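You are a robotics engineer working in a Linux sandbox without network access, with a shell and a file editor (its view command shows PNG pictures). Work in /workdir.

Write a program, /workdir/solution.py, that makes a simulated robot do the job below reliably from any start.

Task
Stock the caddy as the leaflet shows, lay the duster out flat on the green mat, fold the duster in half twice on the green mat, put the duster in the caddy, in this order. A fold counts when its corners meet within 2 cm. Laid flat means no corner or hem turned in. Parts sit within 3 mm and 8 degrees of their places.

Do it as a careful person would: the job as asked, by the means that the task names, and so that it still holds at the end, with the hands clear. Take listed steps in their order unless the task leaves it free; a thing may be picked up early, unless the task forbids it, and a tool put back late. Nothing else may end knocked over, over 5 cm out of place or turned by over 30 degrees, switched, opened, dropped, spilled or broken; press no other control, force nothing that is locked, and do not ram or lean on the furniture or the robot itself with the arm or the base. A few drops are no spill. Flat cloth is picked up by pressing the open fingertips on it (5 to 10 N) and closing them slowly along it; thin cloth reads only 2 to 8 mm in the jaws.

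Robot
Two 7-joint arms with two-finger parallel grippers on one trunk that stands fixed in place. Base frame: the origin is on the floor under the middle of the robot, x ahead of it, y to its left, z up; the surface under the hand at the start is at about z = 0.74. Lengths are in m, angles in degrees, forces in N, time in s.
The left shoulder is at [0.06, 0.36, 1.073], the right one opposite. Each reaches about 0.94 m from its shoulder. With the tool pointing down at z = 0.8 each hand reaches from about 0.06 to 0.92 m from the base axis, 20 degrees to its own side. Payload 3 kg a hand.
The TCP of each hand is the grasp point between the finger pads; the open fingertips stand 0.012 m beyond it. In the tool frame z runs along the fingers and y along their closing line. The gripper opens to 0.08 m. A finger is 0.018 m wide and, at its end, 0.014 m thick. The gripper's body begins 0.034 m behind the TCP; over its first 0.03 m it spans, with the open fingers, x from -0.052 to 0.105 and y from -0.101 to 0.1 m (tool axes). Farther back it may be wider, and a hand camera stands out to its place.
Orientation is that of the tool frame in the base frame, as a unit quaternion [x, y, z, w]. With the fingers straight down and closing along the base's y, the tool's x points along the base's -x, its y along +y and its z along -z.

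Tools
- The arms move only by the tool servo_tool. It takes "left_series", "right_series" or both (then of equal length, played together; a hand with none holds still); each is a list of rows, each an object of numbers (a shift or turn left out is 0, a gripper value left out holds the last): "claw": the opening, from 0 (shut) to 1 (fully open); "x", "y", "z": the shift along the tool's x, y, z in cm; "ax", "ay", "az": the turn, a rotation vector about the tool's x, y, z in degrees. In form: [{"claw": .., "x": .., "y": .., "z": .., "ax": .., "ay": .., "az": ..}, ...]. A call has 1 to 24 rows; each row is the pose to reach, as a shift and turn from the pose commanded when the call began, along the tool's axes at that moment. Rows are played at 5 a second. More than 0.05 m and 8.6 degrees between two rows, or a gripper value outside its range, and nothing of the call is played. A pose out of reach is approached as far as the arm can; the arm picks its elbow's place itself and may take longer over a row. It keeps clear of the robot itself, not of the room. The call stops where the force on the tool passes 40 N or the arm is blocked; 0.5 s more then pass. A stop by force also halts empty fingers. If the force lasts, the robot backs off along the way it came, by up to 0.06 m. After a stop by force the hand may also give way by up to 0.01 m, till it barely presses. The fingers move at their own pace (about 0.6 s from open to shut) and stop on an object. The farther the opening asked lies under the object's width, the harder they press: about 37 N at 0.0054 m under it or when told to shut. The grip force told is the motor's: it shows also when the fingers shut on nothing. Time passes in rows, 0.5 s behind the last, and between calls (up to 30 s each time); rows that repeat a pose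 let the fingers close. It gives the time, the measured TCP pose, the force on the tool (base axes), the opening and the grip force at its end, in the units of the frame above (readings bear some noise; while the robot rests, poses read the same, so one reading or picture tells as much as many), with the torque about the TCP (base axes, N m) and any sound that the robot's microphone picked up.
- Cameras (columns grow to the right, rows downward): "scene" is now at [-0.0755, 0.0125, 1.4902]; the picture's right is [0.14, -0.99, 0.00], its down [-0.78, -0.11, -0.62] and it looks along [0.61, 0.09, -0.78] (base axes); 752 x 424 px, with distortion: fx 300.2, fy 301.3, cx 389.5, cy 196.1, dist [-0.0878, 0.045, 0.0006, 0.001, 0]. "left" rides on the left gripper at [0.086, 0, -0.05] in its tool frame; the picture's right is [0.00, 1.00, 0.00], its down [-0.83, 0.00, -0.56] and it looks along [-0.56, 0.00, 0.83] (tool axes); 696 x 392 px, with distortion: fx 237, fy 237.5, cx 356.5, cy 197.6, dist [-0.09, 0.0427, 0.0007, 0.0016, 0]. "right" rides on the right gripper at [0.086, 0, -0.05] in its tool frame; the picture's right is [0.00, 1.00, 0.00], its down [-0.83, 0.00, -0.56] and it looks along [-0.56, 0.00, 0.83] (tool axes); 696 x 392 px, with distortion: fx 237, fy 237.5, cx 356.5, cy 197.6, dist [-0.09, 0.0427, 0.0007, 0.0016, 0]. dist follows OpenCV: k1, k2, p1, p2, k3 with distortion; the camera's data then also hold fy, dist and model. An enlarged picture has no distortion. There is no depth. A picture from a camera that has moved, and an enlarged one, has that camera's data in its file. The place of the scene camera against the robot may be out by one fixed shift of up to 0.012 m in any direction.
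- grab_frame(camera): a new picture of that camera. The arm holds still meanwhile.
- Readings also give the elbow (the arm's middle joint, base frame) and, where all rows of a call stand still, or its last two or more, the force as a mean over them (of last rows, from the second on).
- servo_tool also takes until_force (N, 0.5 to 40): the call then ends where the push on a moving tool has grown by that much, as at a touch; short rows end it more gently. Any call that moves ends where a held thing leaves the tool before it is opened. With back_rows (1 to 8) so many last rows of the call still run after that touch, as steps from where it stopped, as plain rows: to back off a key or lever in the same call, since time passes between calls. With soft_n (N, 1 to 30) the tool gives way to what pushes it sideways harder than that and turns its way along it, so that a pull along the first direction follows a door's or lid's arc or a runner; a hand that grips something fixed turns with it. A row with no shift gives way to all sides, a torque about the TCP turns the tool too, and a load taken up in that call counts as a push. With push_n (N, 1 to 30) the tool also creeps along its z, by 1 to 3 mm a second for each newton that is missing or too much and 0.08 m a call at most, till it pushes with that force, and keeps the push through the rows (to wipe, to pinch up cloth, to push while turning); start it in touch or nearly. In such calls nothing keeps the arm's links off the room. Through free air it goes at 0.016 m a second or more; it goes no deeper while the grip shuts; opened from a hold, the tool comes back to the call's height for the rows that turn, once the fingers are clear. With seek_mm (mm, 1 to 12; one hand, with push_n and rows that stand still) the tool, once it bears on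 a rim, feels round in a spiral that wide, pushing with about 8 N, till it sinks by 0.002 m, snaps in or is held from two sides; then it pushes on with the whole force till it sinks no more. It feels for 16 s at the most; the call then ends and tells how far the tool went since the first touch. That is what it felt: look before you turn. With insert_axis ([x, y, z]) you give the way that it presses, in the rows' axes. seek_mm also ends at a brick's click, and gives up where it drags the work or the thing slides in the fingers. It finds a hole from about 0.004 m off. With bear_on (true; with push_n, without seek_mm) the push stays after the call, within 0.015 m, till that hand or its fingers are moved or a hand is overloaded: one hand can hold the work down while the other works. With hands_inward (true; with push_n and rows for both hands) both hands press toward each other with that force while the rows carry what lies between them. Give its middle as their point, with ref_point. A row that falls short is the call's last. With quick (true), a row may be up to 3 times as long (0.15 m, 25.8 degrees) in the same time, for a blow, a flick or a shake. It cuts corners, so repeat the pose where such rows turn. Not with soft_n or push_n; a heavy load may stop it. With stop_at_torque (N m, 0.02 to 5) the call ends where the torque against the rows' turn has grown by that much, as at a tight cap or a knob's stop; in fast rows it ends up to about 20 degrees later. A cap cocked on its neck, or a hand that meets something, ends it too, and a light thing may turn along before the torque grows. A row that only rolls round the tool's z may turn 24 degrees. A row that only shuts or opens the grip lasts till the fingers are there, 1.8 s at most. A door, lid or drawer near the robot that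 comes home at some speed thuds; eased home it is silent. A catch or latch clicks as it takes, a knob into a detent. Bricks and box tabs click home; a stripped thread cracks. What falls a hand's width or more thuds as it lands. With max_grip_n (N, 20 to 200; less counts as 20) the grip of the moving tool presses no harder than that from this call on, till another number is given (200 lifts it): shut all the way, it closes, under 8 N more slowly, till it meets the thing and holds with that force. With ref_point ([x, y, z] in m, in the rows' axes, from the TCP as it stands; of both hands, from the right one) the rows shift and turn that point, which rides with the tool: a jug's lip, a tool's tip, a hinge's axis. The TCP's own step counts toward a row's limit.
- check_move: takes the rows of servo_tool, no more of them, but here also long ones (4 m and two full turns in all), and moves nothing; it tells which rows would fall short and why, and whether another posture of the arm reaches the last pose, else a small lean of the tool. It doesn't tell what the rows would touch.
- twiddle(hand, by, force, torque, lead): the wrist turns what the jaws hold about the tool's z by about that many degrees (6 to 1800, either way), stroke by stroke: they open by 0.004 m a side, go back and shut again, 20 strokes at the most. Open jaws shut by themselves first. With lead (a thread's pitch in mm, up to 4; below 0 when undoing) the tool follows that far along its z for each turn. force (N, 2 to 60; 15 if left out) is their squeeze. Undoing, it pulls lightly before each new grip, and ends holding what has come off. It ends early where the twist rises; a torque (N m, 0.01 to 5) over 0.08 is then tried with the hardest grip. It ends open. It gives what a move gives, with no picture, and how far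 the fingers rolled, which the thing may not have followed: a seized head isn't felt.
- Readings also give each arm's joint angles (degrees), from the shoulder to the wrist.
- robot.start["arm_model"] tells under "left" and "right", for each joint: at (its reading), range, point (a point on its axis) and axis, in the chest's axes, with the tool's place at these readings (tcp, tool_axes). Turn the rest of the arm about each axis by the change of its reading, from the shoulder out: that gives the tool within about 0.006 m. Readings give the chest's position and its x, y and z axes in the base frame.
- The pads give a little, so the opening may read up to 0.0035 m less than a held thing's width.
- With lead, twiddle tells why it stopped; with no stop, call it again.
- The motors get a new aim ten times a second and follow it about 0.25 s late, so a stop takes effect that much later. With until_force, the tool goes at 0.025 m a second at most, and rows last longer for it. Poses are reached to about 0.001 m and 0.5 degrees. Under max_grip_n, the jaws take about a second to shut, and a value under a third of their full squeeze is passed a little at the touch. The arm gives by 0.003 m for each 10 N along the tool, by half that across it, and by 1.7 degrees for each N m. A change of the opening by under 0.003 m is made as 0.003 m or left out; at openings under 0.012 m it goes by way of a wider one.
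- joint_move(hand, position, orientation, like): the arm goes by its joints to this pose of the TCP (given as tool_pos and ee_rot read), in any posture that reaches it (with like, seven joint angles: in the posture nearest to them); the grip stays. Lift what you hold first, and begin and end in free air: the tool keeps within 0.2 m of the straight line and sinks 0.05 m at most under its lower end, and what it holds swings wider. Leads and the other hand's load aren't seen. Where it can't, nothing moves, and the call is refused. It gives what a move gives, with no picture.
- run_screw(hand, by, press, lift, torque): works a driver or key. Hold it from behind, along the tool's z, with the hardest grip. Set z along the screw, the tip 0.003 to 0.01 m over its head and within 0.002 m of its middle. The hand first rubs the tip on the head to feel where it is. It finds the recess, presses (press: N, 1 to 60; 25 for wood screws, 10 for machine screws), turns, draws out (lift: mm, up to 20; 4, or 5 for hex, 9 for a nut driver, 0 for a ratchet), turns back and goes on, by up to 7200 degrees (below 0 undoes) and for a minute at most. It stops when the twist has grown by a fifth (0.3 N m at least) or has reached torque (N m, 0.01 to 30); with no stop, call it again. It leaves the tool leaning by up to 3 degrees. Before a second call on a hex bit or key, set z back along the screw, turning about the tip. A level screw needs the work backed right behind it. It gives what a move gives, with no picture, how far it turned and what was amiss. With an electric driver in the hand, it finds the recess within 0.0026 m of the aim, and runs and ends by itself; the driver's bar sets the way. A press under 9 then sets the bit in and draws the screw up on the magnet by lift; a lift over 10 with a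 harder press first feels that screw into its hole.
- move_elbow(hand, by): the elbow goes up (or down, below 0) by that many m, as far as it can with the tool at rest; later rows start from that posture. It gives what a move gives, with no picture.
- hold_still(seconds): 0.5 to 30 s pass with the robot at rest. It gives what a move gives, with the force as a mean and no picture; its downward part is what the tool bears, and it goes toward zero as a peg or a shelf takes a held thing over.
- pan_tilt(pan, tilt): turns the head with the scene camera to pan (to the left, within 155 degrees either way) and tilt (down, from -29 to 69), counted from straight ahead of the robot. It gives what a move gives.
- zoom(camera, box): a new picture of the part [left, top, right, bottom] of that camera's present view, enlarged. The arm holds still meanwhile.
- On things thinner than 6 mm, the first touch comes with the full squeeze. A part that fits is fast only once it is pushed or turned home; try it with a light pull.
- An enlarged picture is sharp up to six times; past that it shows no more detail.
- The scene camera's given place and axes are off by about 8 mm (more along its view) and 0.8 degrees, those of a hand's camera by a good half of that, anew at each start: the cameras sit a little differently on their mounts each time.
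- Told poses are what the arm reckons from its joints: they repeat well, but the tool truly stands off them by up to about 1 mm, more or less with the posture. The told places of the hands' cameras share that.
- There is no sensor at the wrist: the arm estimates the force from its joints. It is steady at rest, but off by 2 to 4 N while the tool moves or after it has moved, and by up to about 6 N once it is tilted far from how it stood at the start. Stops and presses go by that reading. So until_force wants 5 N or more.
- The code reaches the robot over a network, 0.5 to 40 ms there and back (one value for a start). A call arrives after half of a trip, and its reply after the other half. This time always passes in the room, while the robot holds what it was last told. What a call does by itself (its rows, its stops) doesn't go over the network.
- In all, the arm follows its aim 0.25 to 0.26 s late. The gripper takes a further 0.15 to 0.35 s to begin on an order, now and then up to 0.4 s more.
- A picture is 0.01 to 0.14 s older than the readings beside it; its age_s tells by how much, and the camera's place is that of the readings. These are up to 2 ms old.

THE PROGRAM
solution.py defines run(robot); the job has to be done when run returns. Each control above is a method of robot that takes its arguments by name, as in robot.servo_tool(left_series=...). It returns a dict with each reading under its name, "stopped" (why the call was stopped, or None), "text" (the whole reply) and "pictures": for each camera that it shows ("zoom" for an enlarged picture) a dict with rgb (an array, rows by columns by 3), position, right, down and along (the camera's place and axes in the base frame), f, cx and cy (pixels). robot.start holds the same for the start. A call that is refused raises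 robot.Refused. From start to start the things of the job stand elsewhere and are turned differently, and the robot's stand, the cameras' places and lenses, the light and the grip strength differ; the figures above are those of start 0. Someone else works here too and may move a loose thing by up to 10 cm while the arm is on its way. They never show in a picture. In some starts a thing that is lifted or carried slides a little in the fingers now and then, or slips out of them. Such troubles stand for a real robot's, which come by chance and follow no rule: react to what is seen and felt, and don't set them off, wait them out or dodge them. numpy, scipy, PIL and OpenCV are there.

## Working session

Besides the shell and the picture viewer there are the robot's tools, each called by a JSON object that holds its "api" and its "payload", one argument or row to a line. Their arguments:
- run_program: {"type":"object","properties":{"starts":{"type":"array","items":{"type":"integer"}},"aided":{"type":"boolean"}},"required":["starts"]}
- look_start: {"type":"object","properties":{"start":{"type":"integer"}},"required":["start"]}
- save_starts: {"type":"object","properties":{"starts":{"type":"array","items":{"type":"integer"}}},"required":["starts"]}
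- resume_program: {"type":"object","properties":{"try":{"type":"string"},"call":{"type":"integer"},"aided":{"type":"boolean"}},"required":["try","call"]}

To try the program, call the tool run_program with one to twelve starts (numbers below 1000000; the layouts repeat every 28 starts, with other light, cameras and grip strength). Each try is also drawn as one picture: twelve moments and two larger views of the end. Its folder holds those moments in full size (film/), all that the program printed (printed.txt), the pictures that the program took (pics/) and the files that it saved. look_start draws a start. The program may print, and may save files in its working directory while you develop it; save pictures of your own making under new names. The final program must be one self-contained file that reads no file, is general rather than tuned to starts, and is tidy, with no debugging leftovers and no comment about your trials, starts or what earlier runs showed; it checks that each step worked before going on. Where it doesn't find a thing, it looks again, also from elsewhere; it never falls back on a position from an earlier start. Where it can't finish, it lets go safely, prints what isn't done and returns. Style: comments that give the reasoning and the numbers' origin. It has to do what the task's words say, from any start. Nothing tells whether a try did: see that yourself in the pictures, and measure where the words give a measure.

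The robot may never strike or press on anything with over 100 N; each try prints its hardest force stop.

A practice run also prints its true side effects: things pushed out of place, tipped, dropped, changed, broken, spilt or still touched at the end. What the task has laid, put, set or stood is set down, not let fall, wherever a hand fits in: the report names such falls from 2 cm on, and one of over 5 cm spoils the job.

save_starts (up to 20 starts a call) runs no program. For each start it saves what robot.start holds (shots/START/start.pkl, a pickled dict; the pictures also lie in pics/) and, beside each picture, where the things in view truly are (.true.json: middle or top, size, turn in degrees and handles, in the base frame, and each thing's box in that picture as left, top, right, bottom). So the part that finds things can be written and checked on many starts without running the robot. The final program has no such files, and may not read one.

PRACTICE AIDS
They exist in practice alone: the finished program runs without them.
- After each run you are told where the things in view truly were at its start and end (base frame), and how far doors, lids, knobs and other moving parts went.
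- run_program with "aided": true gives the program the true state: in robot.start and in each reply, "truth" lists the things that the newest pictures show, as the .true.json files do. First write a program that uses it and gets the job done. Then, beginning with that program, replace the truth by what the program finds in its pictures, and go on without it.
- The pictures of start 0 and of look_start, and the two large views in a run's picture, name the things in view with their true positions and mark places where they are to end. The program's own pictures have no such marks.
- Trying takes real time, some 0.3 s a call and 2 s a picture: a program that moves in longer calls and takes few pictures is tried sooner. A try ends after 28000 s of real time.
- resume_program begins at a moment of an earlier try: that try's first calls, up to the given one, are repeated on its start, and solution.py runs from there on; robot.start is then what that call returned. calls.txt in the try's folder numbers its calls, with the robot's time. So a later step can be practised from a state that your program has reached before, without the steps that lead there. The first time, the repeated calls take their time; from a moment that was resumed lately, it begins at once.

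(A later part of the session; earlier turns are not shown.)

```bash
cd /workdir; sed -n 380,743p src/65_duster.py; cat src/90_run.py
```

```text
            self.misses += 2
            return self.shape.middle
        slack = 0.0
        if len(hands) == 2:
            rig.glide(stretch(3, 5), 0.012, ease=1, until_force=5)
            slack = max(0.0, min(outcome.span, widest) - length(rig.pose("left")[0] - rig.pose("right")[0]))
        self.carry(stretch(5, None, slack), 0.11, ease=3)
        self.held, self.outcome, self.creases = np.array([rig.pose(hand)[0][:2] for hand, _, _ in hands]), outcome, []
        self.setbacks += outcome is SQUARE or self.setbacks % 3 == 2
        self.let_go([hand for hand, _, _ in hands], hem_stroke(onward, 0.01) if outcome is SQUARE else [at(0.037 * onward, 0)] if outcome is KITE else [])
        return place[2]

    # Mending it where it lies.

    def reach(self, points, closings, opening, rest=0):
        """Take a hand along these (xy, z) with the first of the closing lines that comes easily.
        Returns the hand, or None if neither can."""
        rig, first = self.rig, points[0][0]
        # Close waypoints, lest a wall be missed between two of them.
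        knots = [at(*point) for point in points]
        points = [at(first, SKIM + 0.08), knots[0] + 0.012 * UP, knots[0]]
        for a, b in zip(knots, knots[1:]):
            points.extend(np.linspace(a, b, 2 + int(length(b - a) / 0.015))[1:])
        floor = (FELT - MAT_TOP) * self.stocking.caddy.in_tray(first)
        costs, picks = self.rate([[[station(point[:2], floor + point[2], line) for point in points]] for line in closings], opening)
        best = np.argmin(costs + 0.3 * np.arange(len(costs)))
        (hand, path, posture), = picks[best]
        if costs[best] > self.LIMIT or not rig.travel(hand, path[0], posture, opening=opening):
            return None
        rig.glide({hand: path[1:2]}, 0.15)
        rig.glide({hand: path[2:]}, 0.04, ease=1, rest=rest)
        return hand

    def leave(self, hand):
        if hand:
            p, R = self.rig.pose(hand)
            self.rig.glide({hand: [(at(p, SKIM + 0.08), R)]}, 0.12)

    def smooth(self):
        """Stroke outwards, just over the cloth, wherever a hem or a corner may lie turned in on top."""
        shape, low = self.shape, SKIM - 0.0005
        for k in np.flatnonzero(shape.lengths < SIDE - 0.003):
            along, missing = unit(shape.sides[k]), SIDE + 0.005 - shape.lengths[k]
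            for corner, outward in ((shape.corners[k], -along), (shape.corners[k - 3], along)):
                edge = corner + 0.05 * leftward(along)
                ends = [(edge - (missing + 0.02) * outward, low), (edge + (missing + 0.01) * outward, low)]
                self.leave(self.reach(ends, heading(outward) + np.array([90, 65, 115, 40, 140]), 0.06))
        for k in np.flatnonzero(shape.shortfalls > 0.0085):
            corner, outward = shape.corners[k], unit(shape.corners[k] - shape.middle)
            ends = [(corner - (2 * shape.shortfalls[k] + 0.03) * outward, low), (corner + 0.008 * outward, low)]
            self.leave(self.reach(ends, heading(outward) + np.array([0, 30, -30, 60, -60, 90]), 0.002))

    def iron(self):
        """Loose corners curl up where they have been in the jaws or been dragged, and would turn in at
        the next fold. The shut fingertips stroke each of them outwards and press it down."""
        shape, under = self.shape, len(self.creases)
        skim, press = SKIM + under * LAYER, PRESS + under * PRESSED_LAYER + 0.0004
        for k in np.argsort(shape.corners[:, 1]):
            corner, outward = shape.corners[k], shape.outwards[k]
            if all(outward @ crease < 0 for crease in self.creases):
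                points = [(corner - inset * outward, z) for inset, z in ((0.055, skim), (0.013, skim - 0.001), (0.012, press))]
                self.leave(self.reach(points, heading(outward) + np.array([0, 45, -45, 22, -22, 90, 68, -68]), 0.002))
        self.look(shape.middle)

    def unroll(self, shortfall):
        """A corner that is turned under rolls out when the cloth over it is pressed and drawn inwards.
        The way back takes out the wave that this has raised."""
        shape = self.shape
        for k in np.flatnonzero(shape.shortfalls > shortfall):
            corner, fold = shape.corners[k], max(shape.shortfalls[k], 0.014)
            outward = unit(corner - shape.middle)
            steps = (fold + 0.008, SKIM + LAYER), (fold + 0.008, PRESS + 0.0015), (2 * fold + 0.024, PRESS + 0.001), (fold + 0.002, PRESS + 0.001)
            self.leave(self.reach([(corner - inset * outward, z) for inset, z in steps], heading(outward) + np.array([0, 45, -45, 22, -22, 90, 68, -68]), 0.002))
        if shape.shortfalls.max() > shortfall:
            self.look(shape.middle)

    def open_flaps(self):
        """A large corner that is turned in on top lies too flat to be skimmed off. It is pressed just
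        behind its tip, which mirrors the missing corner, and drawn outwards."""
        shape, low = self.shape, PRESS + 1.6 * PRESSED_LAYER
        flaps = [k for k in np.flatnonzero(shape.shortfalls > 0.022) if flap_on_top(shape, self.stocking.caddy, k)]
        for k in flaps:
            inward = unit(shape.nearest(shape.corners[k]) - shape.corners[k])
            start, end = (shape.corners[k] + inset * inward for inset in (2 * shape.shortfalls[k] - 0.012, 0.012))
            self.leave(self.reach([(start, SKIM + LAYER), (start, low), (end, low)], heading(inward) + np.array([90, 60, 120, 30, 150, 0]), 0.002))
        if flaps:
            self.look(shape.middle)

    def draw_onto_mat(self):
        """Press on the side that is to lead and draw the duster till it lies well within the mat."""
        low, high = self.shape.outline.min(0), self.shape.outline.max(0)
        limit = np.maximum(MAT_HALF - 0.008, (high - low) / 2)
        shift = np.maximum(0, -limit - low) - np.maximum(0, high - limit)
        if not self.on_mat(0.001) and length(shift) > 0.001:
            start = self.shape.middle + 0.1 * unit(shift)
            self.leave(self.reach([(start, SKIM), (start, PRESS), (start + shift, PRESS)], heading(shift) + np.array([90, 65, 115, 40, 140]), 0.07))
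            self.look(self.shape.middle)

    def peel(self):
        """Where a triangle's two halves cover each other, so do the corners at its apex, and a pinch
        would take both. A fingertip draws the upper one back, by twice as much as it may overhang."""
        shape, outward = self.shape, leftward(unit(self.held[1] - self.held[0]))
        outward *= np.sign((shape.middle - self.held[0]) @ outward)
        start, low = shape.outline[np.argmax(shape.outline @ outward)] - 0.04 * outward, PRESS + 1.6 * PRESSED_LAYER
        self.leave(self.reach([(start, SKIM + LAYER), (start, low), (start - 0.07 * outward, low)], heading(outward) + np.arange(0, 180, 30), 0.002))

    def hem_flaws(self):
        """By how many times its allowance the area or a side falls short.

        With its thickness, the flat duster shows 5 mm larger than it is, and so 4 % in area. A hem that
        is turned in or stands on edge takes 10 mm or more off a side."""
        return max((1.04 - self.shape.area / SIDE ** 2) / 0.037, (SIDE + 0.005 - self.shape.lengths.min()) / 0.012)

    def flaws(self):
        """A corner that only curls up stays within 10 mm of where the hems meet; one that is turned in doesn't."""
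        return max(self.hem_flaws(), self.shape.shortfalls.max() / 0.0105)

    def on_mat(self, margin=-0.002):
        """The outline shows 2.5 mm outside the cloth."""
        return (np.abs(self.shape.outline) <= MAT_HALF - margin).all()

    def flat(self):
        return self.flaws() <= 1 and self.on_mat()

    def mend(self):
        """Smooth the duster for as long as that helps, lay its corners down, and draw it onto the mat.
        True if it lies flat there.

        Laid down from a hem, it can at worst have that hem folded back, which a stroke undoes. Laid
        down from tips it may have pleats, and strokes would only drag it towards the table's edge."""
        before, least = np.inf, 0.84 if self.rounds else 0.95
        if self.shape.area > 0.95 * SIDE ** 2:
            self.open_flaps()
        while self.shape.area > least * SIDE ** 2 and 0.82 < self.flaws() < 0.85 * before and on_table(self.shape.outline, 0.003).all():
            before = self.flaws()
            self.smooth()
            self.look(self.shape.middle)
        if self.hem_flaws() > 1.3 or (np.ptp(self.shape.outline, axis=0) > 2 * MAT_HALF + 0.002).any():
            return False
        self.unroll(0.0105)
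        if self.flaws() > 1.15:
            return False
        self.draw_onto_mat()
        self.iron()
        self.unroll(0.007)
        self.draw_onto_mat()
        return self.flat()

    def lay_flat(self):
        """After a miss, as of a fold that the arms couldn't make, it is laid down anew in any case."""
        self.misses = min(self.misses, 1)
        while self.moves < self.MOVES:
            if self.shape.area > 0.75 * SIDE ** 2:
                self.setbacks = 0
            if not self.misses and self.mend():
                return
            if self.outcome is TRIANGLE and self.shape.area < 0.4 * SIDE ** 2:
                self.setbacks = 2   # it has rolled up instead, and hides its apex
            elif self.outcome is TRIANGLE and self.shape.area < 0.535 * SIDE ** 2 and self.misses % 2 == 0:
                self.peel()
                self.look(self.shape.middle)
            self.spread()
            self.moves += 1
        raise Unfinished("it won't lie flat")

    # Folding it.

    def fold(self, choices, speed, pause=None, release=lambda crease: ()):
        """Make the fold that comes easiest. Each choice has grips with their waypoints, the ways the
        creases will face, and a penalty. The hands rest before the waypoint `pause`, and `release`
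        tells how they let go. False if the arms can't do it."""
        costs, picks = self.rate([[stations(grip, steps) for grip, steps in moves] for moves, _, _ in choices])
        order = [i for i in np.argsort(costs + [penalty for _, _, penalty in choices]) if costs[i] <= self.LIMIT]
        if not order:
            self.misses += 1
            return False
        best = order[self.misses // 2 % len(order)]
        (moves, creases, _), hands, middle = choices[best], picks[best], self.shape.middle
        if self.take([grip for grip, _ in moves], hands):
            paths = {hand: path for hand, path, _ in hands}
            if self.carry({hand: path[1:pause] for hand, path in paths.items()}, speed, ease=4, rest=4):
                if pause:
                    self.carry({hand: path[pause:] for hand, path in paths.items()}, 0.08, ease=3)
                self.let_go(paths, *release(creases[-1]))
                self.creases, middle = creases, np.mean([path[-1][0][:2] for path in paths.values()], 0)
            else:
                self.put_back(hands)
        self.look(middle)
        return True

    def from_hem(self, point):
        """How far the point is from the hem that was held last, whose corners tend to curl up."""
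        return 0.0 if self.held is None else length(point - self.held.mean(0))

    def fold_first(self):
        """Both hands pinch up the middle line, so that the halves hang level with each other, and lay
        them down together. The half that lay ahead ends underneath. The pinches are far enough from
        the hems for the pads to bear fully on cloth, and near enough for the ends not to sag."""
        shape, choices, sequels, opening, inset = self.shape, [], [], 0.044, 0.0234
        for k, ahead, back in itertools.product(range(4), (0.04, 0.075), (0.19, 0.15)):
            # As in laying it out: (distance before the end, height), first dragging and then with slack.
            steps = [(ahead, 0.05), (0.1, 0.14), (back, 0.145), (back, 0.135), (back - 0.02, 0.118), (0.07, 0.095), (0.045, 0.075), (0.03, 0.06), (LEAN, SKIM + RAISED)]
            a, b = shape.middles[k - 1], shape.middles[k - 3]
            line, moves = unit(b - a), []
            onward = -leftward(line)
            for end, inward in ((a, line), (b, -line)):
                grip = Grip(end + inset * inward, onward, opening)
                moves.append((grip, [(grip.point + (ahead - before) * onward - 0.001 * inward, z, 0) for before, z in steps]))
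            if back - 0.17 < shape.middle @ onward + ahead < 0.125:
                # Best are a long drag, a crease near the hem that was held last, and one that runs along y.
                choices.append((moves, [onward], 40 * (0.19 - back) + 10 * ahead - 20 * self.from_hem(shape.middles[k]) + 3 * abs(onward[1])))
                sequels.append([[station(max(a, b, key=lambda end: end[1]) + (ahead - SIDE / 4 - 0.02) * onward, SKIM, heading(line))]])
        # The second fold is to lead away from the caddy, so there must be room for a hand next to that.
        if choices:
            choices = [(moves, creases, penalty + min(cost, 8)) for (moves, creases, penalty), cost in zip(choices, self.rate(sequels)[0])]
        return self.fold(choices, 0.1, 4, lambda crease: (hem_stroke(crease, LEAN),))

    def fold_second(self):
        """One hand carries a short edge, both layers of it, over onto the other.

        It takes the edge 0.02 nearer to the corners, so that they don't hang down and turn in. Its arch is
        high and it tilts, so that the fingertips don't crease the cloth, and it lets go from on high.
        The edge then falls forward by 11 mm, and by 5 mm towards the side on which it was held.
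        The new crease is best made facing the caddy, since the duster is drawn there by it."""
        shape, choices, hold = self.shape, [], 0.028
        crease = shape.facing(self.creases[0])
        arch = [(0.06, 0.036, 0), (0.2, 0.065, 0.3), (0.4, 0.082, 0.8), (0.6, 0.078, 1), (0.8, 0.062, 1), (1, 0.05, 1)]   # shares of the way and the tilt; height
        for k, tilt in itertools.product(((crease + 1) % 4, (crease + 3) % 4), (35, 20, 0)):
            start, end = (shape.middles[i] - 0.02 * self.creases[0] for i in (k, k - 2))
            onward = unit(end - start)
            grip = hem_grip(shape.nearest(start), leftward(unit(shape.sides[k])), hold)
            goal = end - (hold + 0.011 - TIP * math.sin(math.radians(tilt))) * onward + 0.005 * self.creases[0]
            choices.append(([(grip, [(grip.point + (goal - grip.point) * share, z, 0, part * tilt) for share, z, part in arch])], [self.creases[0], -onward],
                            4 * onward[1] - 20 * self.from_hem(start) + 0.25 * (35 - tilt)))
        return self.fold(choices, 0.1, None, lambda crease: ([at(-0.02 * crease, 0.005)], 0.025))

    def pat(self):
        """The top layer's corner stands up where the four lie on each other. Skimming over it from the
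        middle lays it down and draws it straight, and a press takes the spring out of all four."""
        shape, (first, second) = self.shape, self.creases
        corner = shape.corners[np.argmin(shape.corners @ (first + second))]
        outward, end, high = unit(-0.2 * first - second), corner + 0.012 * first, SKIM + 0.005
        self.leave(self.reach([(end - 0.07 * outward, high), (end, high)], heading(outward) + np.array([90, 60, 120, 30, 150, 15, 165, 0]), 0.004))
        spot, low = corner + 0.022 * unit(first + second), PRESS + 3 * PRESSED_LAYER + 0.0005
        self.leave(self.reach([(spot, low + 0.01), (spot, low)], heading(first + second) + np.array([0, 22, -22, 45, -45]), 0.012, rest=5))
        self.look(shape.middle)

    def neat(self, long, leeway=0.0):
        """Whether the outline is a rectangle, half the duster's size wide and this long. Its thickness
        adds 3 mm, and edges that miss each other by 2 cm add 1 cm more."""
        shape, sizes = self.shape, np.array([SIDE / 2, long]) + 0.003
        return (np.abs(np.sort(shape.lengths) - np.repeat(sizes, 2)).max() < 0.011 + leeway
                and abs(shape.area - sizes.prod()) / sizes.sum() < 0.0035 + leeway / 2)

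    def halved(self):
        """Whether the first fold runs down the middle. Corners that miss each other widen their end of
        the outline by half as much, and the second fold will hide two of them."""
        ends = np.sort(self.shape.lengths)[:2]
        return self.neat(SIDE, 0.003) and ends[1] < SIDE / 2 + 0.008 and ends[1] - ends[0] < 0.011

    def open_corner(self):
        """Where the top layer's corner is, and then the outermost points of the layers under it; None if
        that can't be seen. The outline can't tell: the top corner may lie within it, or stand up.
        A second view, aslant from outside, gives its place in space."""
        rig, shape, caddy, axes = self.rig, self.shape, self.stocking.caddy, np.array(self.creases)
        outward = -unit(axes.sum(0))
        corner = shape.corners[np.argmax(shape.corners @ outward)]
        corner = at(corner, caddy.floor(corner) + 0.001)
        target = at(corner[:2] - 0.012 * outward, 0.01)
        # The sight rises at some 40 degrees, and mustn't pass the stocked parts.
        sights = {side: target + np.linspace(0.05, 0.11, 7)[:, None] * at(way(side), 0.85) for side in heading(outward) + np.arange(-45, 46, 15)}
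        clear = [side for side, sight in sights.items() if all(solid.distance(sight).min() > 0.015 for solid in rig.solids.values())]
        aslant = look_from(rig, HANDS, target, 0.25, clear or list(sights), (-28, -20, -10), FULL_OPENING)
        aslant = rig.zoom(aslant, target + list(itertools.product((-0.035, 0.035), (-0.035, 0.035), (-0.006, 0.012))))
        above, beside = (stacked_corners(view, caddy, corner, axes) for view in (shape.view, aslant))
        return above and beside and np.array([crossing(shape.view.position, above[0], aslant.position, beside[0]), *beside[1:]])

    def nudge(self, corner, shift):
        """A light press, 3 cm within its corner, draws the top layer along alone."""
        inward, low = unit(sum(self.creases)), PRESS + 3 * PRESSED_LAYER + 0.002
        start = corner + 0.03 * inward
        points = [(start, low + 0.01), (start, low), (start + min(length(shift), 0.02) * unit(shift), low)]
        self.leave(self.reach(points, heading(inward) + np.array([0, 90, 45, -45]), 0.004, rest=2))

    def settle(self, leeway, largest):
        """Pat the folded duster down, and draw its top corner out if that falls short. True if the
        corners meet, and if it covers no more than the `largest` share of its full size.

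        They have to meet within 2 cm, and their gap is read to 1.5 mm. But layers that overshoot hide
        those under them, and only the area tells: it grows by a twentieth for 13 mm."""
        for nudges_left in (2, 1, 0):
            self.pat()
            points = self.open_corner() if self.neat(SIDE / 2, leeway) else None
            if points is None:
                break
            if np.linalg.norm(points - points[0], axis=1).max() < 0.0185 and self.shape.area < largest * SIDE ** 2:
                return True
            shift = (points[1:].mean(0) - points[0])[:2]
            if not nudges_left or min(shift @ crease for crease in self.creases) > -0.006:
                break
            self.nudge(points[0, :2], shift)
        return False

    def fold_twice(self):
        """True once the duster lies on the mat in four even layers. With their thickness, these show
        as 0.263 of its full size."""
        for _ in range(10):
            if len(self.creases) == 2:
                return self.settle(0.003, 0.2745) and self.on_mat()
            if self.creases and not self.misses and self.neat(SIDE, 0.012):
                self.iron()
            if not ((self.halved() and self.fold_second()) if self.creases else (self.flat() and self.fold_first())):
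                break
        return False

    # Putting it away.

    def stow(self):
        """Take the folded duster by the middle of a folded edge and draw it over the rim into the tray.
        Hung free, its layers would fan out; trailing behind the hand, they keep their places.
        The second crease is best, as it holds all four together, and so is a way without a sharp turn.
        False if the arms can't."""
        shape, caddy, hold, choices = self.shape, self.stocking.caddy, 0.034, []
        onward, low, top = way(caddy.turn + 90), SKIM + FELT - MAT_TOP + 3 * LAYER, 0.065
        end = caddy.place(caddy.TRAY_MIDDLE - [0.015, 0], 0)[:2] + (SIDE / 4 - hold + LEAN) * onward
        for crease, penalty in zip(self.creases, (3, 0)):
            k = shape.facing(crease)
            inward = leftward(unit(shape.sides[k]))
            grip = hem_grip(shape.nearest(shape.middles[k]), inward, hold)
            # A Bezier curve that leaves the way the edge faces and meets the rim squarely.
            knots = np.array([grip.point, grip.point - 0.06 * inward, end - 0.2 * onward, end - 0.13 * onward])
            steps, turn = [(grip.point - 0.004 * inward, 0.032, 0)], 0
            for t in (0.2, 0.4, 0.6, 0.8, 1):
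                xy = [(1 - t) ** 3, 3 * t * (1 - t) ** 2, 3 * t * t * (1 - t), t ** 3] @ knots
                lead = [(1 - t) ** 2, 2 * t * (1 - t), t * t] @ np.diff(knots, axis=0)
                turn += wrap(heading(lead) - heading(-inward) - turn)
                steps.append((xy, top if (end - xy) @ onward < 0.24 else 0.038, turn))
            steps += [(end - before * onward, z, turn) for before, z in ((0.09, top - 0.005), (0.03, low + 0.008), (0, low))]
            choices.append(([(grip, steps)], [way(heading(each) + turn) for each in self.creases], penalty - 2 * crease @ onward + 4 * (crease @ onward < -0.5)))
        return self.fold(choices, 0.07)

    def dab(self):
        """The jaws leave a ridge in the edge that they have held, which draws the top layer in.
        Three presses lay it flat."""
        shape, low = self.shape, PRESS + 3 * PRESSED_LAYER + 0.001
        facing = max(self.creases, key=lambda crease: crease[1])
        k = shape.facing(facing)
        for share in (0.5, 0.15, 0.85):
            spot = shape.corners[k] + share * shape.sides[k] - 0.008 * facing
            self.leave(self.reach([(spot, low + 0.01), (spot, low)], heading(shape.sides[k]) + np.array([0, 90, 30, -30]), 0.004, rest=2))

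    def put_away(self):
        """True once the duster lies in the tray, still folded. There it is nearer to the camera and
        its edge is flattened, so it shows 3.5 % larger than on the mat."""
        for _ in range(5):
            if self.stocking.caddy.in_tray(self.shape.outline, -0.004).all():
                self.dab()
                return self.settle(0.007, 0.284)
            if not self.neat(SIDE / 2, 0.005):
                return False
            self.stocking.follow_caddy()
            if not self.stow():
                return False
        return False


# ----------------------------------------------------------------------------------- the job

def run(robot):
    rig, stocking, left_to_do = Rig(robot), None, "the caddy isn't stocked, and the duster isn't folded and put away"
    try:
        find_table(rig)
        hand = min(HANDS, key=lambda each: length(rig.arms[each].shoulder[:2] - Stocking.FIELD[0]))
        calibrate(rig, hand, move_mat=True)
        stocking = Stocking(rig, hand)
        stocking.run()
        left_to_do = "the duster isn't folded and put away"
        calibrate(rig, other(hand), move_mat=False)
        Duster(rig, stocking).run()
    except Unfinished as reason:
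        if stocking and len(rig.loads[stocking.hand]):
            stocking.put_down(stocking.held.part)
        print("Not done: %s, because %s." % (left_to_do, reason))
    for hand in HANDS:
        rig.park(hand)
```

```bash
cd /workdir; ls runs | tail -12; d=$(ls -d runs/088_start102); sed -n 690,760p $d/calls.txt | cut -c1-260
```

```text
087_start92
087_start97
088_start100
088_start101
088_start102
088_start103
088_start104
088_start105
088_start106
088_start107
088_start108
088_start109
690 1446.5 s servo_tool
691 1451.2 s servo_tool
692 1454.1 s servo_tool
693 1454.1 s grab_frame
694 1454.2 s zoom
695 1458.7 s servo_tool
696 1460.1 s joint_move
697 1465.4 s servo_tool
698 1466.1 s servo_tool
699 1467.4 s joint_move
700 1468.7 s servo_tool
701 1469.8 s servo_tool
702 1471.1 s servo_tool
703 1480.5 s servo_tool
704 1481.6 s servo_tool
705 1483.1 s servo_tool
706 1484.4 s servo_tool
707 1489.0 s servo_tool
708 1490.1 s servo_tool
709 1490.8 s servo_tool
710 1492.5 s servo_tool
711 1493.7 s servo_tool
712 1495.7 s servo_tool
713 1496.8 s servo_tool
714 1497.8 s servo_tool
715 1503.2 s servo_tool
716 1504.7 s servo_tool
717 1507.2 s servo_tool
718 1507.2 s grab_frame
719 1507.2 s zoom
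720 1514.6 s servo_tool
721 1516.2 s servo_tool
722 1521.6 s servo_tool
723 1523.1 s servo_tool
724 1524.5 s joint_move
725 1529.4 s servo_tool
726 1530.9 s servo_tool
727 1532.2 s servo_tool
728 1533.5 s servo_tool
729 1542.8 s servo_tool
730 1543.9 s servo_tool
731 1544.6 s servo_tool
732 1546.3 s servo_tool
733 1547.4 s servo_tool
734 1549.0 s servo_tool
735 1554.7 s servo_tool
736 1557.2 s servo_tool
737 1557.2 s grab_frame
738 1557.3 s zoom
739 1561.6 s servo_tool
740 1566.1 s servo_tool
741 1567.4 s servo_tool
742 1569.5 s servo_tool
743 1570.8 s servo_tool
744 1575.5 s servo_tool
745 1576.6 s servo_tool
746 1577.3 s servo_tool
747 1578.6 s servo_tool
748 1587.6 s servo_tool
749 1588.7 s servo_tool
750 1589.4 s servo_tool
751 1590.7 s servo_tool
752 1593.4 s servo_tool
753 1595.2 s servo_tool
754 1596.3 s servo_tool
755 1597.8 s servo_tool
756 1602.7 s servo_tool
757 1604.8 s servo_tool
758 1604.8 s grab_frame
759 1604.8 s zoom
760 1609.0 s servo_tool
```

```bash
cd /workdir; ls runs/088_start102 | head; ls runs/088_start102/pics | tail -8; ls runs/088_start102/film; wc -l runs/088_start10*/calls.txt; for s in 100 101 102 103 104 105 106 107 108 109; do tail -1 runs/088_start$s/calls.txt; stat -c '%y' runs/088_start$s/calls.txt; done; cat dev/zs.py; nproc
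```

```text
calls.txt
film
film.png
pics
printed.txt
solution.py
965_right.json
965_right.png
966_zoom.json
966_zoom.png
991_right.json
991_right.png
992_zoom.json
992_zoom.png
00_0s.png
01_63s.png
02_112s.png
03_230s.png
04_373s.png
05_574s.png
06_784s.png
07_980s.png
08_1210s.png
09_1664s.png
10_2056s.png
11_2524s.png
   707 runs/088_start100/calls.txt
   511 runs/088_start101/calls.txt
  1186 runs/088_start102/calls.txt
  1404 runs/088_start103/calls.txt
   473 runs/088_start104/calls.txt
  2524 runs/088_start105/calls.txt
   443 runs/088_start106/calls.txt
   446 runs/088_start107/calls.txt
  2108 runs/088_start108/calls.txt
   500 runs/088_start109/calls.txt
 10302 total
707 1500.9 s joint_move
1970-01-01 00:00:00.000000000 +0000
511 1043.9 s joint_move
1970-01-01 00:00:00.000000000 +0000
1186 2523.8 s joint_move
1970-01-01 00:00:00.000000000 +0000
1404 3199.3 s joint_move
1970-01-01 00:00:00.000000000 +0000
473 964.3 s joint_move
1970-01-01 00:00:00.000000000 +0000
2524 5716.1 s joint_move
1970-01-01 00:00:00.000000000 +0000
443 923.9 s joint_move
1970-01-01 00:00:00.000000000 +0000
446 932.8 s servo_tool
1970-01-01 00:00:00.000000000 +0000
2108 4929.2 s joint_move
1970-01-01 00:00:00.000000000 +0000
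500 1056.9 s servo_tool
1970-01-01 00:00:00.000000000 +0000
import sys,glob,cv2,numpy as np,re,json
run=sys.argv[1]; W=int(sys.argv[2]); cols=int(sys.argv[3]); a=int(sys.argv[4]); b=int(sys.argv[5]); ims=[]
fs=sorted(glob.glob('/workdir/runs/%s/pics/*_zoom.png'%run),key=lambda f:int(f.split('/')[-1].split('_')[0]))
for f in fs:
    n=int(f.split('/')[-1].split('_')[0])
    if not a<=n<b: continue
    im=cv2.imread(f); o=(im[...,2].astype(int)-im[...,1]>45)&(im[...,1].astype(int)-im[...,0]>25)&(im[...,2]>120)
    if o.mean()<0.12: continue
    s=W/max(im.shape[:2]); im=cv2.resize(im,None,fx=s,fy=s,interpolation=cv2.INTER_AREA); t=np.zeros((W,W,3),np.uint8); t[:im.shape[0],:im.shape[1]]=im[:W,:W]
    cv2.putText(t,str(n),(2,12),0,0.4,(0,0,0),3); cv2.putText(t,str(n),(2,12),0,0.4,(0,255,255),1); ims.append(t)
while len(ims)%cols: ims.append(np.zeros((W,W,3),np.uint8))
cv2.imwrite('/workdir/view/%s.png'%run,np.vstack([np.hstack(ims[i:i+cols]) for i in range(0,len(ims),cols)])); print(run,len(ims))
2
```

View /workdir/view/088_start102.png

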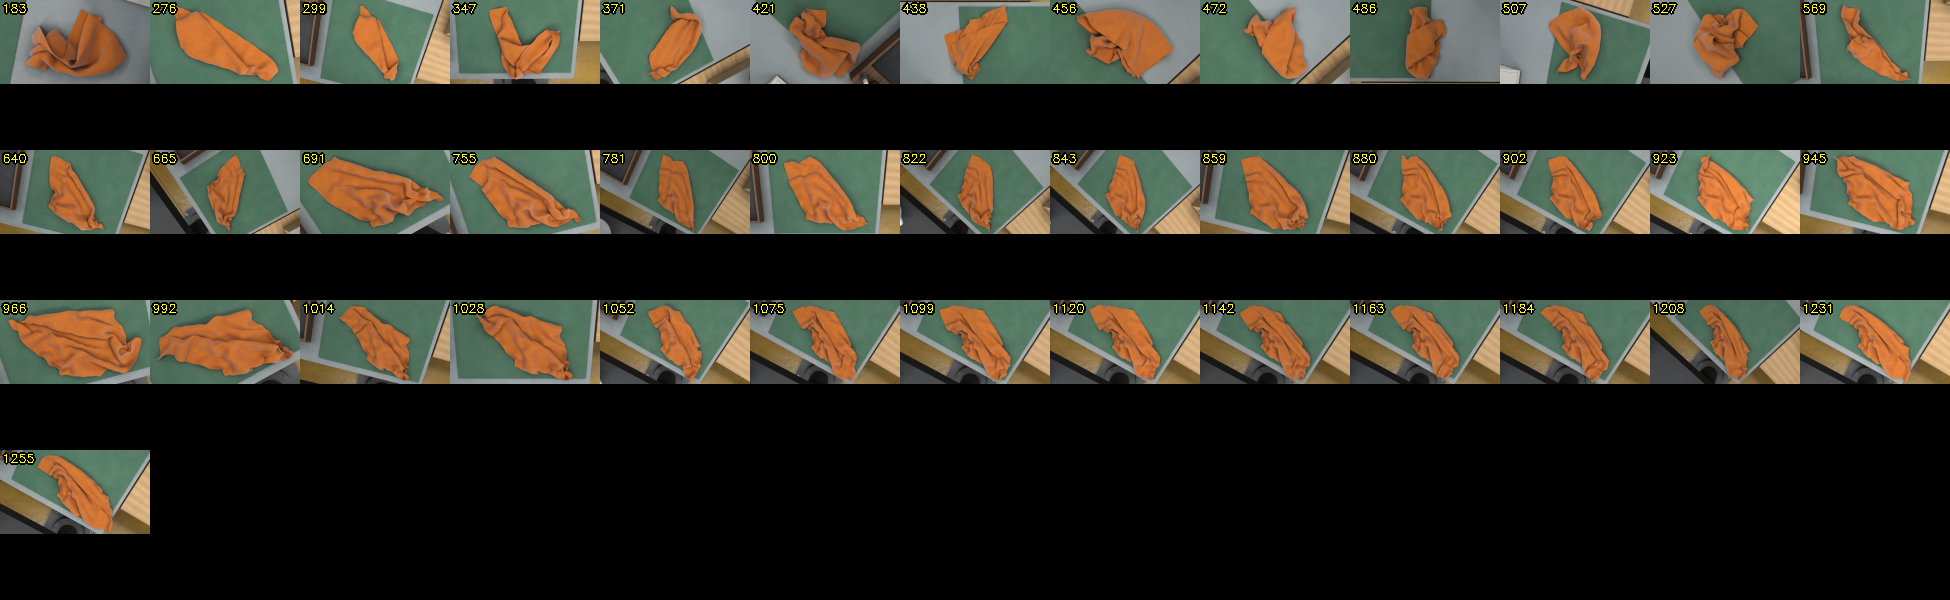

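```bash
cd /workdir; cat src/60_outline.py
```

```text
# ------------------------------------------------------------------------ seeing the duster

def on_table(points, margin=0.0):
    xy = np.asarray(points)[..., :2]
    return ((xy > TABLE[0] + margin) & (xy < TABLE[1] - margin)).all(-1)


def orange(view, points, caddy):
    """Which of the points show the duster's colour, and which show at all.

    The limit lies halfway between the duster and the mat or table. Wood is nearer to it in hue, so
    the test is stricter on the caddy's walls and on the benches."""
    shades, seen = view.colours(points, view.shades)
    red, green, blue = np.moveaxis(shades, -1, 0)
    wood = ~on_table(points) | caddy.walls(points, 0.012)
    return seen & (red - green > np.where(wood, 0.47, 0.22)) & (green - blue > np.where(wood, 0.3, 0.08)), seen


# A pointed place of the outline, the way from it into the cloth, and the chance that it is a corner.
Tip = namedtuple("Tip", "point inward chance")


class Shape:
    """The duster as seen from above: its outline, counter-clockwise and with a point every
    millimetre, and the tightest box round it."""

    def __init__(self, outline, whole, view):
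        ring = outline if cv2.contourArea(outline.astype(np.float32), True) > 0 else outline[::-1]
        ring = ndimage.gaussian_filter1d(ring, 0.8, axis=0, mode="wrap")
        marks = np.cumsum(np.linalg.norm(ring - np.roll(ring, 1, 0), axis=1))
        self.outline = np.stack([np.interp(np.arange(0, marks[-1], 0.001), marks, ring[:, i], period=marks[-1]) for i in (0, 1)], 1)
        self.whole, self.view = whole, view
        points = self.outline.astype(np.float32) * 1000
        moments = cv2.moments(points)
        self.area = moments["m00"] / 1e6
        self.middle = np.array([moments["m10"], moments["m01"]]) / moments["m00"] / 1000
        box = cv2.boxPoints(cv2.minAreaRect(points)).astype(float) / 1000
        self.box = np.array(sorted(box, key=lambda corner: heading(corner - box.mean(0))))
        self.corners = self.frame()
        self.sides = sides(self.corners)
        self.middles = self.corners + self.sides / 2
        self.lengths = np.linalg.norm(self.sides, axis=1)
        self.outwards = np.array([unit(unit(self.sides[k - 1]) - unit(self.sides[k])) for k in range(4)])
        self.shortfalls = np.array([length(corner - self.nearest(corner)) for corner in self.corners])

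    def nearest(self, point):
        return self.outline[np.argmin(np.linalg.norm(self.outline - point, axis=1))]

    def point(self, index):
        return self.outline[index % len(self.outline)]

    def bends(self, reach):
        """By how much the outline turns left at each point, over `reach` mm either way."""
        a, b = self.outline - np.roll(self.outline, reach, 0), np.roll(self.outline, -reach, 0) - self.outline
        return np.degrees(np.arctan2(a[:, 0] * b[:, 1] - a[:, 1] * b[:, 0], (a * b).sum(1)))

    def signs(self, index, held):
        """What speaks for a corner of the duster at this point of the outline."""
        point = self.point(index)
        trailing = lately_held = 0.0
        if held is not None:
            chord = held[-1] - held[0]
            share = np.clip((self.outline - held[0]) @ chord / (chord @ chord + 1e-9), 0, 1)
            depths = np.linalg.norm(self.outline - held[0] - share[:, None] * chord, axis=1)
            trailing = math.exp((depths[index] - depths.max()) / 0.025)
            lately_held = math.exp(-np.linalg.norm(held - point, axis=1).min() / 0.04)
        far = np.clip((np.linalg.norm(self.outline - point, axis=1).max() - 0.28) / 0.05, 0, 1)
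        square = math.exp(-sum(((self.bends(reach)[index] - 88) / 30) ** 2 for reach in (8, 25)) / 2)
        return np.array([1, trailing, lately_held, far, square])

    def tips(self, held):
        bends, tips = self.bends(12), []
        for index in np.flatnonzero((bends > 35) & (bends == ndimage.maximum_filter1d(bends, 25, mode="wrap"))):
            inward = leftward(unit(self.point(index + 22) - self.point(index - 22)))
            tips.append(Tip(self.point(index), inward, 1 / (1 + math.exp(-self.signs(index, held) @ [-2.2, 3.2, 3.0, 1.5, 1.5]))))
        return tips

    def frame(self):
        """Where the straight lines along the four sides meet: the corners as they would lie if none
        of them curled."""
        normals, offsets = [], []
        for corner, side in zip(self.box, sides(self.box)):
            along, inward = (self.outline - corner) @ unit(side), (self.outline - corner) @ leftward(unit(side))
            middle = (np.abs(along / length(side) - 0.5) < 0.33) & (inward < 0.04)
            slope, start = np.polyfit(along[middle], inward[middle], 1) if middle.sum() > 20 else (0, 0)
            normals.append(leftward(unit(side)) - slope * unit(side))
            offsets.append(normals[-1] @ corner + start)
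        return np.array([np.linalg.lstsq([normals[i - 1], normals[i]], [offsets[i - 1], offsets[i]], rcond=None)[0] for i in range(4)])

    def corner_tip(self, k):
        return Tip(self.nearest(self.corners[k]), -self.outwards[k], 1)

    def facing(self, direction):
        """The number of the side that faces this way."""
        return int(np.argmax(self.sides @ leftward(direction) / self.lengths))


def sides(corners):
    """From each corner to the next."""
    return np.roll(corners, -1, 0) - corners


def shape_in(view, caddy, middle, half, step):
    """The largest orange patch within `half` of this place, if it is large enough to be the duster."""
    grid = level_grid(middle, half, MAT_TOP + 0.002, step)
    mask, seen = orange(view, grid, caddy)
    patch = next(blobs(ndimage.binary_opening(mask, iterations=2)), None)
    if patch is None or patch.sum() * step ** 2 < 0.004:
        return None
    patch = ndimage.binary_dilation(patch, iterations=3, mask=mask)   # gives the corners their tips back
    outline = max(cv2.findContours(patch.astype(np.uint8), cv2.RETR_EXTERNAL, cv2.CHAIN_APPROX_NONE)[0], key=len)[:, 0]
    whole = not (patch & ~ndimage.binary_erosion(seen, iterations=2)).any()
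    return Shape(grid[outline[:, 1], outline[:, 0], :2], whole, view)


def find_duster(rig, caddy, expected):
    """Look straight down on the duster: where it is expected, and else all over the table."""
    places = [expected, [0.12, 0], [0.3, 0], [0, 0.3], [0, -0.15], [0.2, 0.3]]
    for _ in range(9):
        if not places:
            break
        view = look_from(rig, HANDS, at(places.pop(0), 0), 0.42, opening=FULL_OPENING)
        shape = shape_in(view, caddy, [0.12, 0.1], [0.36, 0.5], 0.003)
        if shape and shape.whole:
            low, high = shape.outline.min(0) - 0.02, shape.outline.max(0) + 0.02
            enlarged = rig.zoom(view, [at(point + 0.02 * unit(point - shape.middle), 0) for point in shape.outline[::5]])
            return shape_in(enlarged, caddy, (low + high) / 2, (high - low) / 2, 0.001) or shape
        if shape:
            places.insert(0, shape.middle)
    raise Unfinished("the duster can't be found")


def hems(view, grid, cloth):
    """Where a hem lies on the cloth. It always casts a thin shadow or catches the light, four times
    as steep as the grain of the picture or more."""
    shades = np.moveaxis(np.log(view.colours(grid)[0] + 8), -1, 0)
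    slope = np.linalg.norm([ndimage.gaussian_gradient_magnitude(shade, 1.3) for shade in shades], axis=0)
    slope -= 0.8 * ndimage.grey_opening(slope, 11)   # a broad shade is no hem
    return slope > 4 * np.median(slope[cloth])


def corner_grid(corner, axes, middle, step):
    """Points round a corner, counted along the two edges that lead from it, and in the table's frame."""
    local = level_grid([middle, middle], 0.045, 0, step)[..., :2]
    return local, corner + np.pad(local @ axes, ((0, 0), (0, 0), (0, 1)))


def flap_on_top(shape, caddy, k):
    """Whether a corner that is turned in lies on top. Its two hems then show as bands, each 2 mm wide
    and 1.4 times as long as the corner falls short; half of that is enough."""
    step, shortfall = 0.0005, shape.shortfalls[k]
    local, grid = corner_grid(at(shape.corners[k], MAT_TOP + 0.002), [unit(shape.sides[k]), -unit(shape.sides[k - 1])], 0.04, step)
    cloth = ndimage.binary_erosion(orange(shape.view, grid, caddy)[0], iterations=10, border_value=1)
    near = cloth & (local.max(-1) < 2 * shortfall + 0.012)
    return near.any() and hems(shape.view, grid, cloth)[near].sum() * step ** 2 > 0.003 * shortfall


def stacked_corners(view, caddy, corner, axes):
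    """Where the top layer's corner shows, and the outermost points of the whole stack; None if the
    view doesn't tell. `axes` lead from the folded duster's open corner along its two edges.
    The top layer reaches as far as the shading runs on smoothly from well inside."""
    local, grid = corner_grid(corner, axes, 0.02, 0.0004)
    cloth = next(blobs(ndimage.binary_opening(orange(view, grid, caddy)[0], iterations=2)), None)
    if cloth is None:
        return None
    labels = ndimage.label(cloth & ~ndimage.binary_dilation(hems(view, grid, cloth), iterations=2))[0]
    inner = labels[(local.min(-1) > 0.04) & (labels > 0)]
    if not len(inner):
        return None
    top = ndimage.binary_dilation(labels == np.bincount(inner).argmax(), iterations=4, mask=cloth)
    return [grid[mask][np.argmin(local[mask] @ way(angle))] for mask, angle in ((top, 45), (cloth, 25), (cloth, 45), (cloth, 65))]


def crossing(a, p, b, q):
    """Where the ray from a through p passes that from b through q."""
    s, t = np.linalg.lstsq(np.c_[p - a, b - q], b - a, rcond=None)[0]
    return (a + s * (p - a) + b + t * (q - b)) / 2
```

```bash
cd /workdir; cat mk.sh; ls dev | tr '\n' ' '; echo; cat dev/t72.py; sed -n 1,200p src/30_arm.py | grep -n "def \|force" ; grep -n "def play" -A32 src/30_arm.py; grep -n "def set_opening" -A10 src/30_arm.py
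```

```text
#!/bin/bash
# usage: mk.sh [dev files...]  -> solution.py
cd /workdir; cat src/*.py "$@" > solution.py; mkdir -p /tmp/chk; cd /tmp/chk
python3 - <<'PY'
import runpy, builtins, ast, symtable
g = runpy.run_path('/workdir/solution.py'); src = open('/workdir/solution.py').read()
def walk(t):
    for s in t.get_symbols():
        if s.is_global() and s.is_referenced() and s.get_name() not in g and not hasattr(builtins, s.get_name()): print('UNDEFINED', t.get_name(), s.get_name())
    for c in t.get_children(): walk(c)
walk(symtable.symtable(src, 'solution.py', 'exec')); print('built', src.count('\n'), 'lines; run' if 'run' in g else 'lines; NO run')
PY
b1.py big.py both.sh c0.py c1.py c2.py cal021.pkl cd.py cl.py cm.py cs.py cu.py cv.py cz.py dbg.py e1.py e2.py e3.py e4.py e5.py e6.py e7.py e8.py e9.py ed.py ed2.py f1.py fake.py fg.py flap.py flap2.py flaps.pkl fo.py fv.py fz.py heaps.py k0.py k1.py k10.py k11.py k12.py k13.py k2.py k3.py k4.py k5.py k6.py k7.py k8.py k9.py kc.py nv.py offline.py ov.py ov2.py pe.py pv.py r1.py rows.py s1.py s2.py s3.py s4.py s5.py seq.py sq.py sum.py t1.py t10.py t11.py t12.py t13.py t2.py t20.py t21.py t22.py t23.py t24.py t25.py t26.py t27.py t28.py t29.py t3.py t30.py t4.py t40.py t41.py t42.py t43.py t44.py t45.py t5.py t50.py t51.py t52.py t53.py t54.py t6.py t60.py t61.py t62.py t63.py t64.py t7.py t70.py t71.py t72.py t73.py t8.py t9.py tab.py tab2.py tb.py tb2.py tb3.py tb4.py tiles.py variants.txt w1.py w2.py w3.py w4.py w5.py w6.py who.py xlib.py zs.py zv.py 
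src=open('/workdir/dev/t20.py').read().split("for n in map")[0]; exec(src)
os.chdir('/tmp')
for n in map(int,sys.argv[1:]):
    F,rig,s=setup2(n); d=Duster(rig,s); rig.n=0; d.has_cloth=lambda h: True; s.follow_caddy=lambda: None
    K=np.array([[-1,-1],[1,-1],[1,1],[-1,1]]); looks=[0]
    def look(e):
        c=d.creases; looks[0]+=1
        d.shape=poly(K*.1275) if not c else poly(K*[.064,.1275]@np.array([c[0],leftward(c[0])])) if len(c)==1 else poly(K*.064@np.array(c)+([-.03,.31] if e[1]>.2 else 0))
        if not c and looks[0]<4: d.shape=poly([[-.1275,-.1275],[.1275,-.1275],[.1275,.08],[.08,.1275],[-.1275,.1275]])
        return d.shape
    d.look=look; S.flap_on_top=lambda *a: True; calls=[0]
    def oc():
        calls[0]+=1; c=d.shape.corners[np.argmin(d.shape.corners@sum(d.creases))]; p=np.array([at(c,0.003)]*4); p[0]+=at(d.creases[1]*(0.02 if calls[0]%2 else 0.002),0.008); return p
    d.open_corner=oc
    _r=d.reach
    def r(*a,**k):
        h=_r(*a,**k); print(sys._getframe(1).f_code.co_name,h,end='; '); return h
    d.reach=r
    d.run(); print(n,'done',F.t,F.short[:3])
4:def hand_points(opening):
28:    def __init__(self, model, origin, axes):
38:    def forward(self, q):
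50:    def guess(self, p, R):
62:    def solve(self, p, R, q, steps=12):
82:    def strain(self, q):
88:    def balls(self, q):
97:def arms_apart(balls, others):
103:def other(hand):
110:    def __init__(self, robot):
118:    def set_frame(self, origin, axes):
124:    def shift_frame(self, shift, turn):
127:    def call(self, name, **arguments):
138:    def pose(self, hand):
142:    def joints(self, hand):
145:    def opening(self, hand):
148:    def force(self, hand):
149:        return self.axes.T @ self.last[hand + "_ft_force"]
151:    def view(self, camera, picture):
159:    def look(self, camera):
162:    def zoom(self, view, points):
172:    def clearance(self, hand, q, opening, ignore=()):
187:    def weigh(self, hand, paths, opening=FULL_OPENING, ignore=(), start=None, enough=np.inf):
211:    def play(self, tracks, **options):
212-        """Send rows of (position, axes, opening or None) for one hand or both; None unless stopped."""
213-        for first in range(0, max(map(len, tracks.values())), ROWS):
214-            series = {}
215-            for hand, track in tracks.items():
216-                p0, R0 = self.pose(hand)
217-                if length(track[first][0] - p0) > 0.049 or angle_between(track[first][1], R0) > 8.4:
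218-                    return "the %s arm has fallen short" % hand
219-                series[hand + "_series"] = rows = []
220-                for p, R, opening in track[first:first + ROWS]:
221-                    step = np.r_[100 * R0.T @ (p - p0), Rotation.from_matrix(R0.T @ R).as_rotvec(degrees=True)]
222-                    rows.append(dict(zip(("x", "y", "z", "ax", "ay", "az"), step.tolist())))
223-                    if opening is not None:
224-                        rows[-1]["claw"] = float(np.clip(opening / FULL_OPENING, 0, 1))
225-            stopped = self.call("servo_tool", **series, **options)["stopped"]
226-            if stopped:
227-                return stopped
228-        return None
229-
230-    def glide(self, paths, speed=0.2, opening=None, ease=2, rest=0, **options):
231-        """Go through the poses of each hand's path in step, gathering speed over `ease` rows."""
232-        paths = {hand: [self.pose(hand)] + list(path) for hand, path in paths.items()}
233-        spans = np.max([[max(length(b[0] - a[0]) / min(speed / 5, ROW_SHIFT), angle_between(a[1], b[1]) / ROW_TURN, 1e-3)
234-                         for a, b in zip(path, path[1:])] for path in paths.values()], 0)
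235-        marks = np.r_[0, np.cumsum(spans)]
236-        count = math.ceil(marks[-1]) + 2 * (ease - 1)
237-        pace = np.minimum(ease, np.minimum(np.arange(1, count + 1), np.arange(count, 0, -1)))
238-        times = np.minimum(np.cumsum(pace) / pace.sum(), 1) * marks[-1]
239-        times = np.r_[times, [marks[-1]] * rest]
240-        tracks = {}
241-        for hand, path in paths.items():
242-            positions = np.stack([np.interp(times, marks, [p[i] for p, _ in path]) for i in range(3)], 1)
243-            axes = Slerp(marks, Rotation.from_matrix([R for _, R in path]))(times).as_matrix()
330:    def set_opening(self, hands, opening, rows=4):
331-        """The fingers begin up to 0.75 s late, so the pose is repeated till they are there."""
332-        rows = [{"claw": float(opening / FULL_OPENING)}] * rows
333-        return self.call("servo_tool", **{hand + "_series": rows for hand in hands})["stopped"]
334-
335-
336-def vantage(target, distance, side, lean):
337-    """The tool's pose from which its camera has the target in the middle of its free field.
338-
339-    That field runs from the picture's top (-6 degrees off the tool's z) to the fingers (50)."""
340-    R = downward(side, lean)
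```

```bash
cd /workdir; for f in dev/debug*.py dev/dbg*.py dev/hook*.py; do [ -f $f ] && { echo "== $f"; cat $f | head -120; }; done; cat src/40_table.py | sed -n 60,111p
```

```text
== dev/dbg.py

# ======================================================================= development only
import pickle, time
np.set_printoptions(precision=4, suppress=True, linewidth=200)
LOG = open("log.txt", "w", buffering=1)
T0 = time.time()
def log(*a): print(*a, file=LOG)
_call = Rig.call
def call(self, name, **k):
    r = _call(self, name, **k)
    self.n = getattr(self, "n", 0) + 1
    if r.get("truth"): self.truth = r["truth"]
    if r.get("stopped") or "short" in r.get("text", ""):
        log("   call", self.n, name, "|", " ".join(l for l in r.get("text", r["stopped"]).split("\n") if not l.startswith(("left_", "right_", "t:", "chest", "head", "left joints", "right joints", "stops so")))[:150], [(h, (self.pose(h)[0] * 1000).round().tolist(), self.force(h).round().tolist()) for h in HANDS if h + "_series" in k])
    return r
Rig.call = call
VIEWS = []
_view = Rig.view
def view(self, camera, picture):
    v = _view(self, camera, picture)
    VIEWS.append(dict(camera=camera, picture=picture, origin=self.origin.copy(), axes=self.axes.copy(), mounts=dict(self.mounts), grey=self.greys[camera],
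                      truth=getattr(self, "truth", None), last={k: x for k, x in self.last.items() if k not in ("pictures", "truth", "text")}, tag=getattr(self, "tag", "")))
    return v
Rig.view = view
def dump(): pickle.dump(VIEWS, open("views.pkl", "wb"))
def thing(rig, n):
    for t in getattr(rig, "truth", None) or []:
        if t["name"] == n: return t
def T(rig, p): return (np.array(p) - rig.origin) @ rig.axes
def corners(rig): return T(rig, thing(rig, "duster")["own_corners"])
def gaps(rig, tag):
    t = thing(rig, "duster")
    if t is None: return log(tag, "no truth")
    K = corners(rig); log(tag, "open", t["lies_open"], "top %.3f" % (t["top_z"] - .74), (K * 1000).round().astype(int).tolist(), "gaps", [int(1000 * length(K[i] - K[j])) for i in range(4) for j in range(i)])
def state(rig, h, tag=""):
    L = rig.last; log(tag, "t", L["t"], "real %.0f" % (time.time() - T0), h, rig.pose(h)[0], "F", rig.force(h).round(1), "w", L[h + "_width"], "g", L[h + "_grip_force"], "q", L[h + "_joint angles"])
def resumed(robot, start):
    s0 = pickle.load(open("/workdir/shots/%d/start.pkl" % (start % 28), "rb"))
    if "arm_model" not in robot.start:
        r = robot.hold_still(seconds=0.5)
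        class Wrap:
            def __getattr__(s, n): return getattr(robot, n)
        w = Wrap(); w.start = dict(r, arm_model=s0["arm_model"], pictures=s0["pictures"]); return w
    return robot

def fit_mount(views, mount, reach, move_mat):
    """The camera's shift and turn, and the mat's, that best line up the mat's edges in all views."""
    sights = []
    for view in views:
        points, normals = mat_edges(view, reach)
        sights.append((view, (points - view.position) @ view.axes, normals))
    # Expected errors: the camera's as told; the mat's as left by the head's camera.
    spread = np.r_[[0.005] * 3, [0.01] * 3, [0.02, 0.02, 2.0] if move_mat else [3e-4, 3e-4, 0.05]]

    def misses(x):
        out = []
        for view, rays, normals in sights:
            origin = view.position + view.axes @ x[:3] - at(x[6:8], 0)
            rays = rays @ (view.axes @ Rotation.from_rotvec(x[3:6]).as_matrix()).T
            points = (origin + rays * ((MAT_TOP - origin[2]) / rays[:, 2:])) @ spin(x[8])
            out.append((points * normals).sum(1) - np.abs(normals[:, :2]) @ MAT_HALF)
        return np.concatenate(out)

    x = least_squares(lambda x: np.r_[soften(misses(x) / (reach / 6)), (x + np.r_[mount, 0, 0, 0]) / spread],
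                      np.zeros(9), x_scale=spread).x
    return x, np.abs(misses(x))


def calibrate(rig, hand, move_mat):
    """Find how a hand's camera really sits, from views of the mat with the wrist rolled widely.

    The told place is out by some 5 mm, which is more than the play of the parts in their holes."""
    for far in (0.36, 0.32, 0.40):
        # Far views tell the camera's turn; near ones, of one corner from both sides, tell its shift.
        tours = [[vantage([0, -0.06, 0], far, side - roll, 0), vantage(corner, 0.18, side - roll, 0), vantage([0, 0, 0], far, side, 15),
                  vantage(corner, 0.18, side + roll, 0), vantage([0, 0.12, 0], far, side + roll, 0)]
                 for side in range(0, 360, 20) for roll in (-75, 75) for corner in ([-0.13, -0.14, 0], [0.13, 0.14, 0], [-0.13, 0.14, 0])]
        cost, q = rig.weigh(hand, tours)
        best = np.argmin(cost + rig.effort(hand, q[:, 0]))
        views = []
        for pose, posture in zip(tours[best], q[best]):
            rig.travel(hand, pose, posture, opening=FULL_OPENING)
            views.append(rig.look(hand))
        for reach in (0.04, 0.015, 0.006, 0.005):
            x, misses = fit_mount(views, rig.mounts[hand], reach, move_mat)
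            rig.mounts[hand] = rig.mounts[hand] + x[:6]
            if move_mat:
                rig.shift_frame(at(x[6:8], 0), x[8])
            views = [rig.view(hand, view.picture) for view in views]
        if len(misses) > 110 and np.median(misses) < 0.001:
            # The table is lighter than the mat by these factors, whatever the camera's colour cast.
            rgb, seen = views[2].colours(level_grid([0, 0], MAT_HALF, MAT_TOP, 0.01))
            rig.greys[hand] = np.median(rgb[seen & (greenness(rgb) > 20)], 0) * [1.75, 1.27, 1.56]
            return [rig.view(hand, view.picture) for view in views]
    raise Unfinished("the %s camera can't be lined up with the mat" % hand)
```

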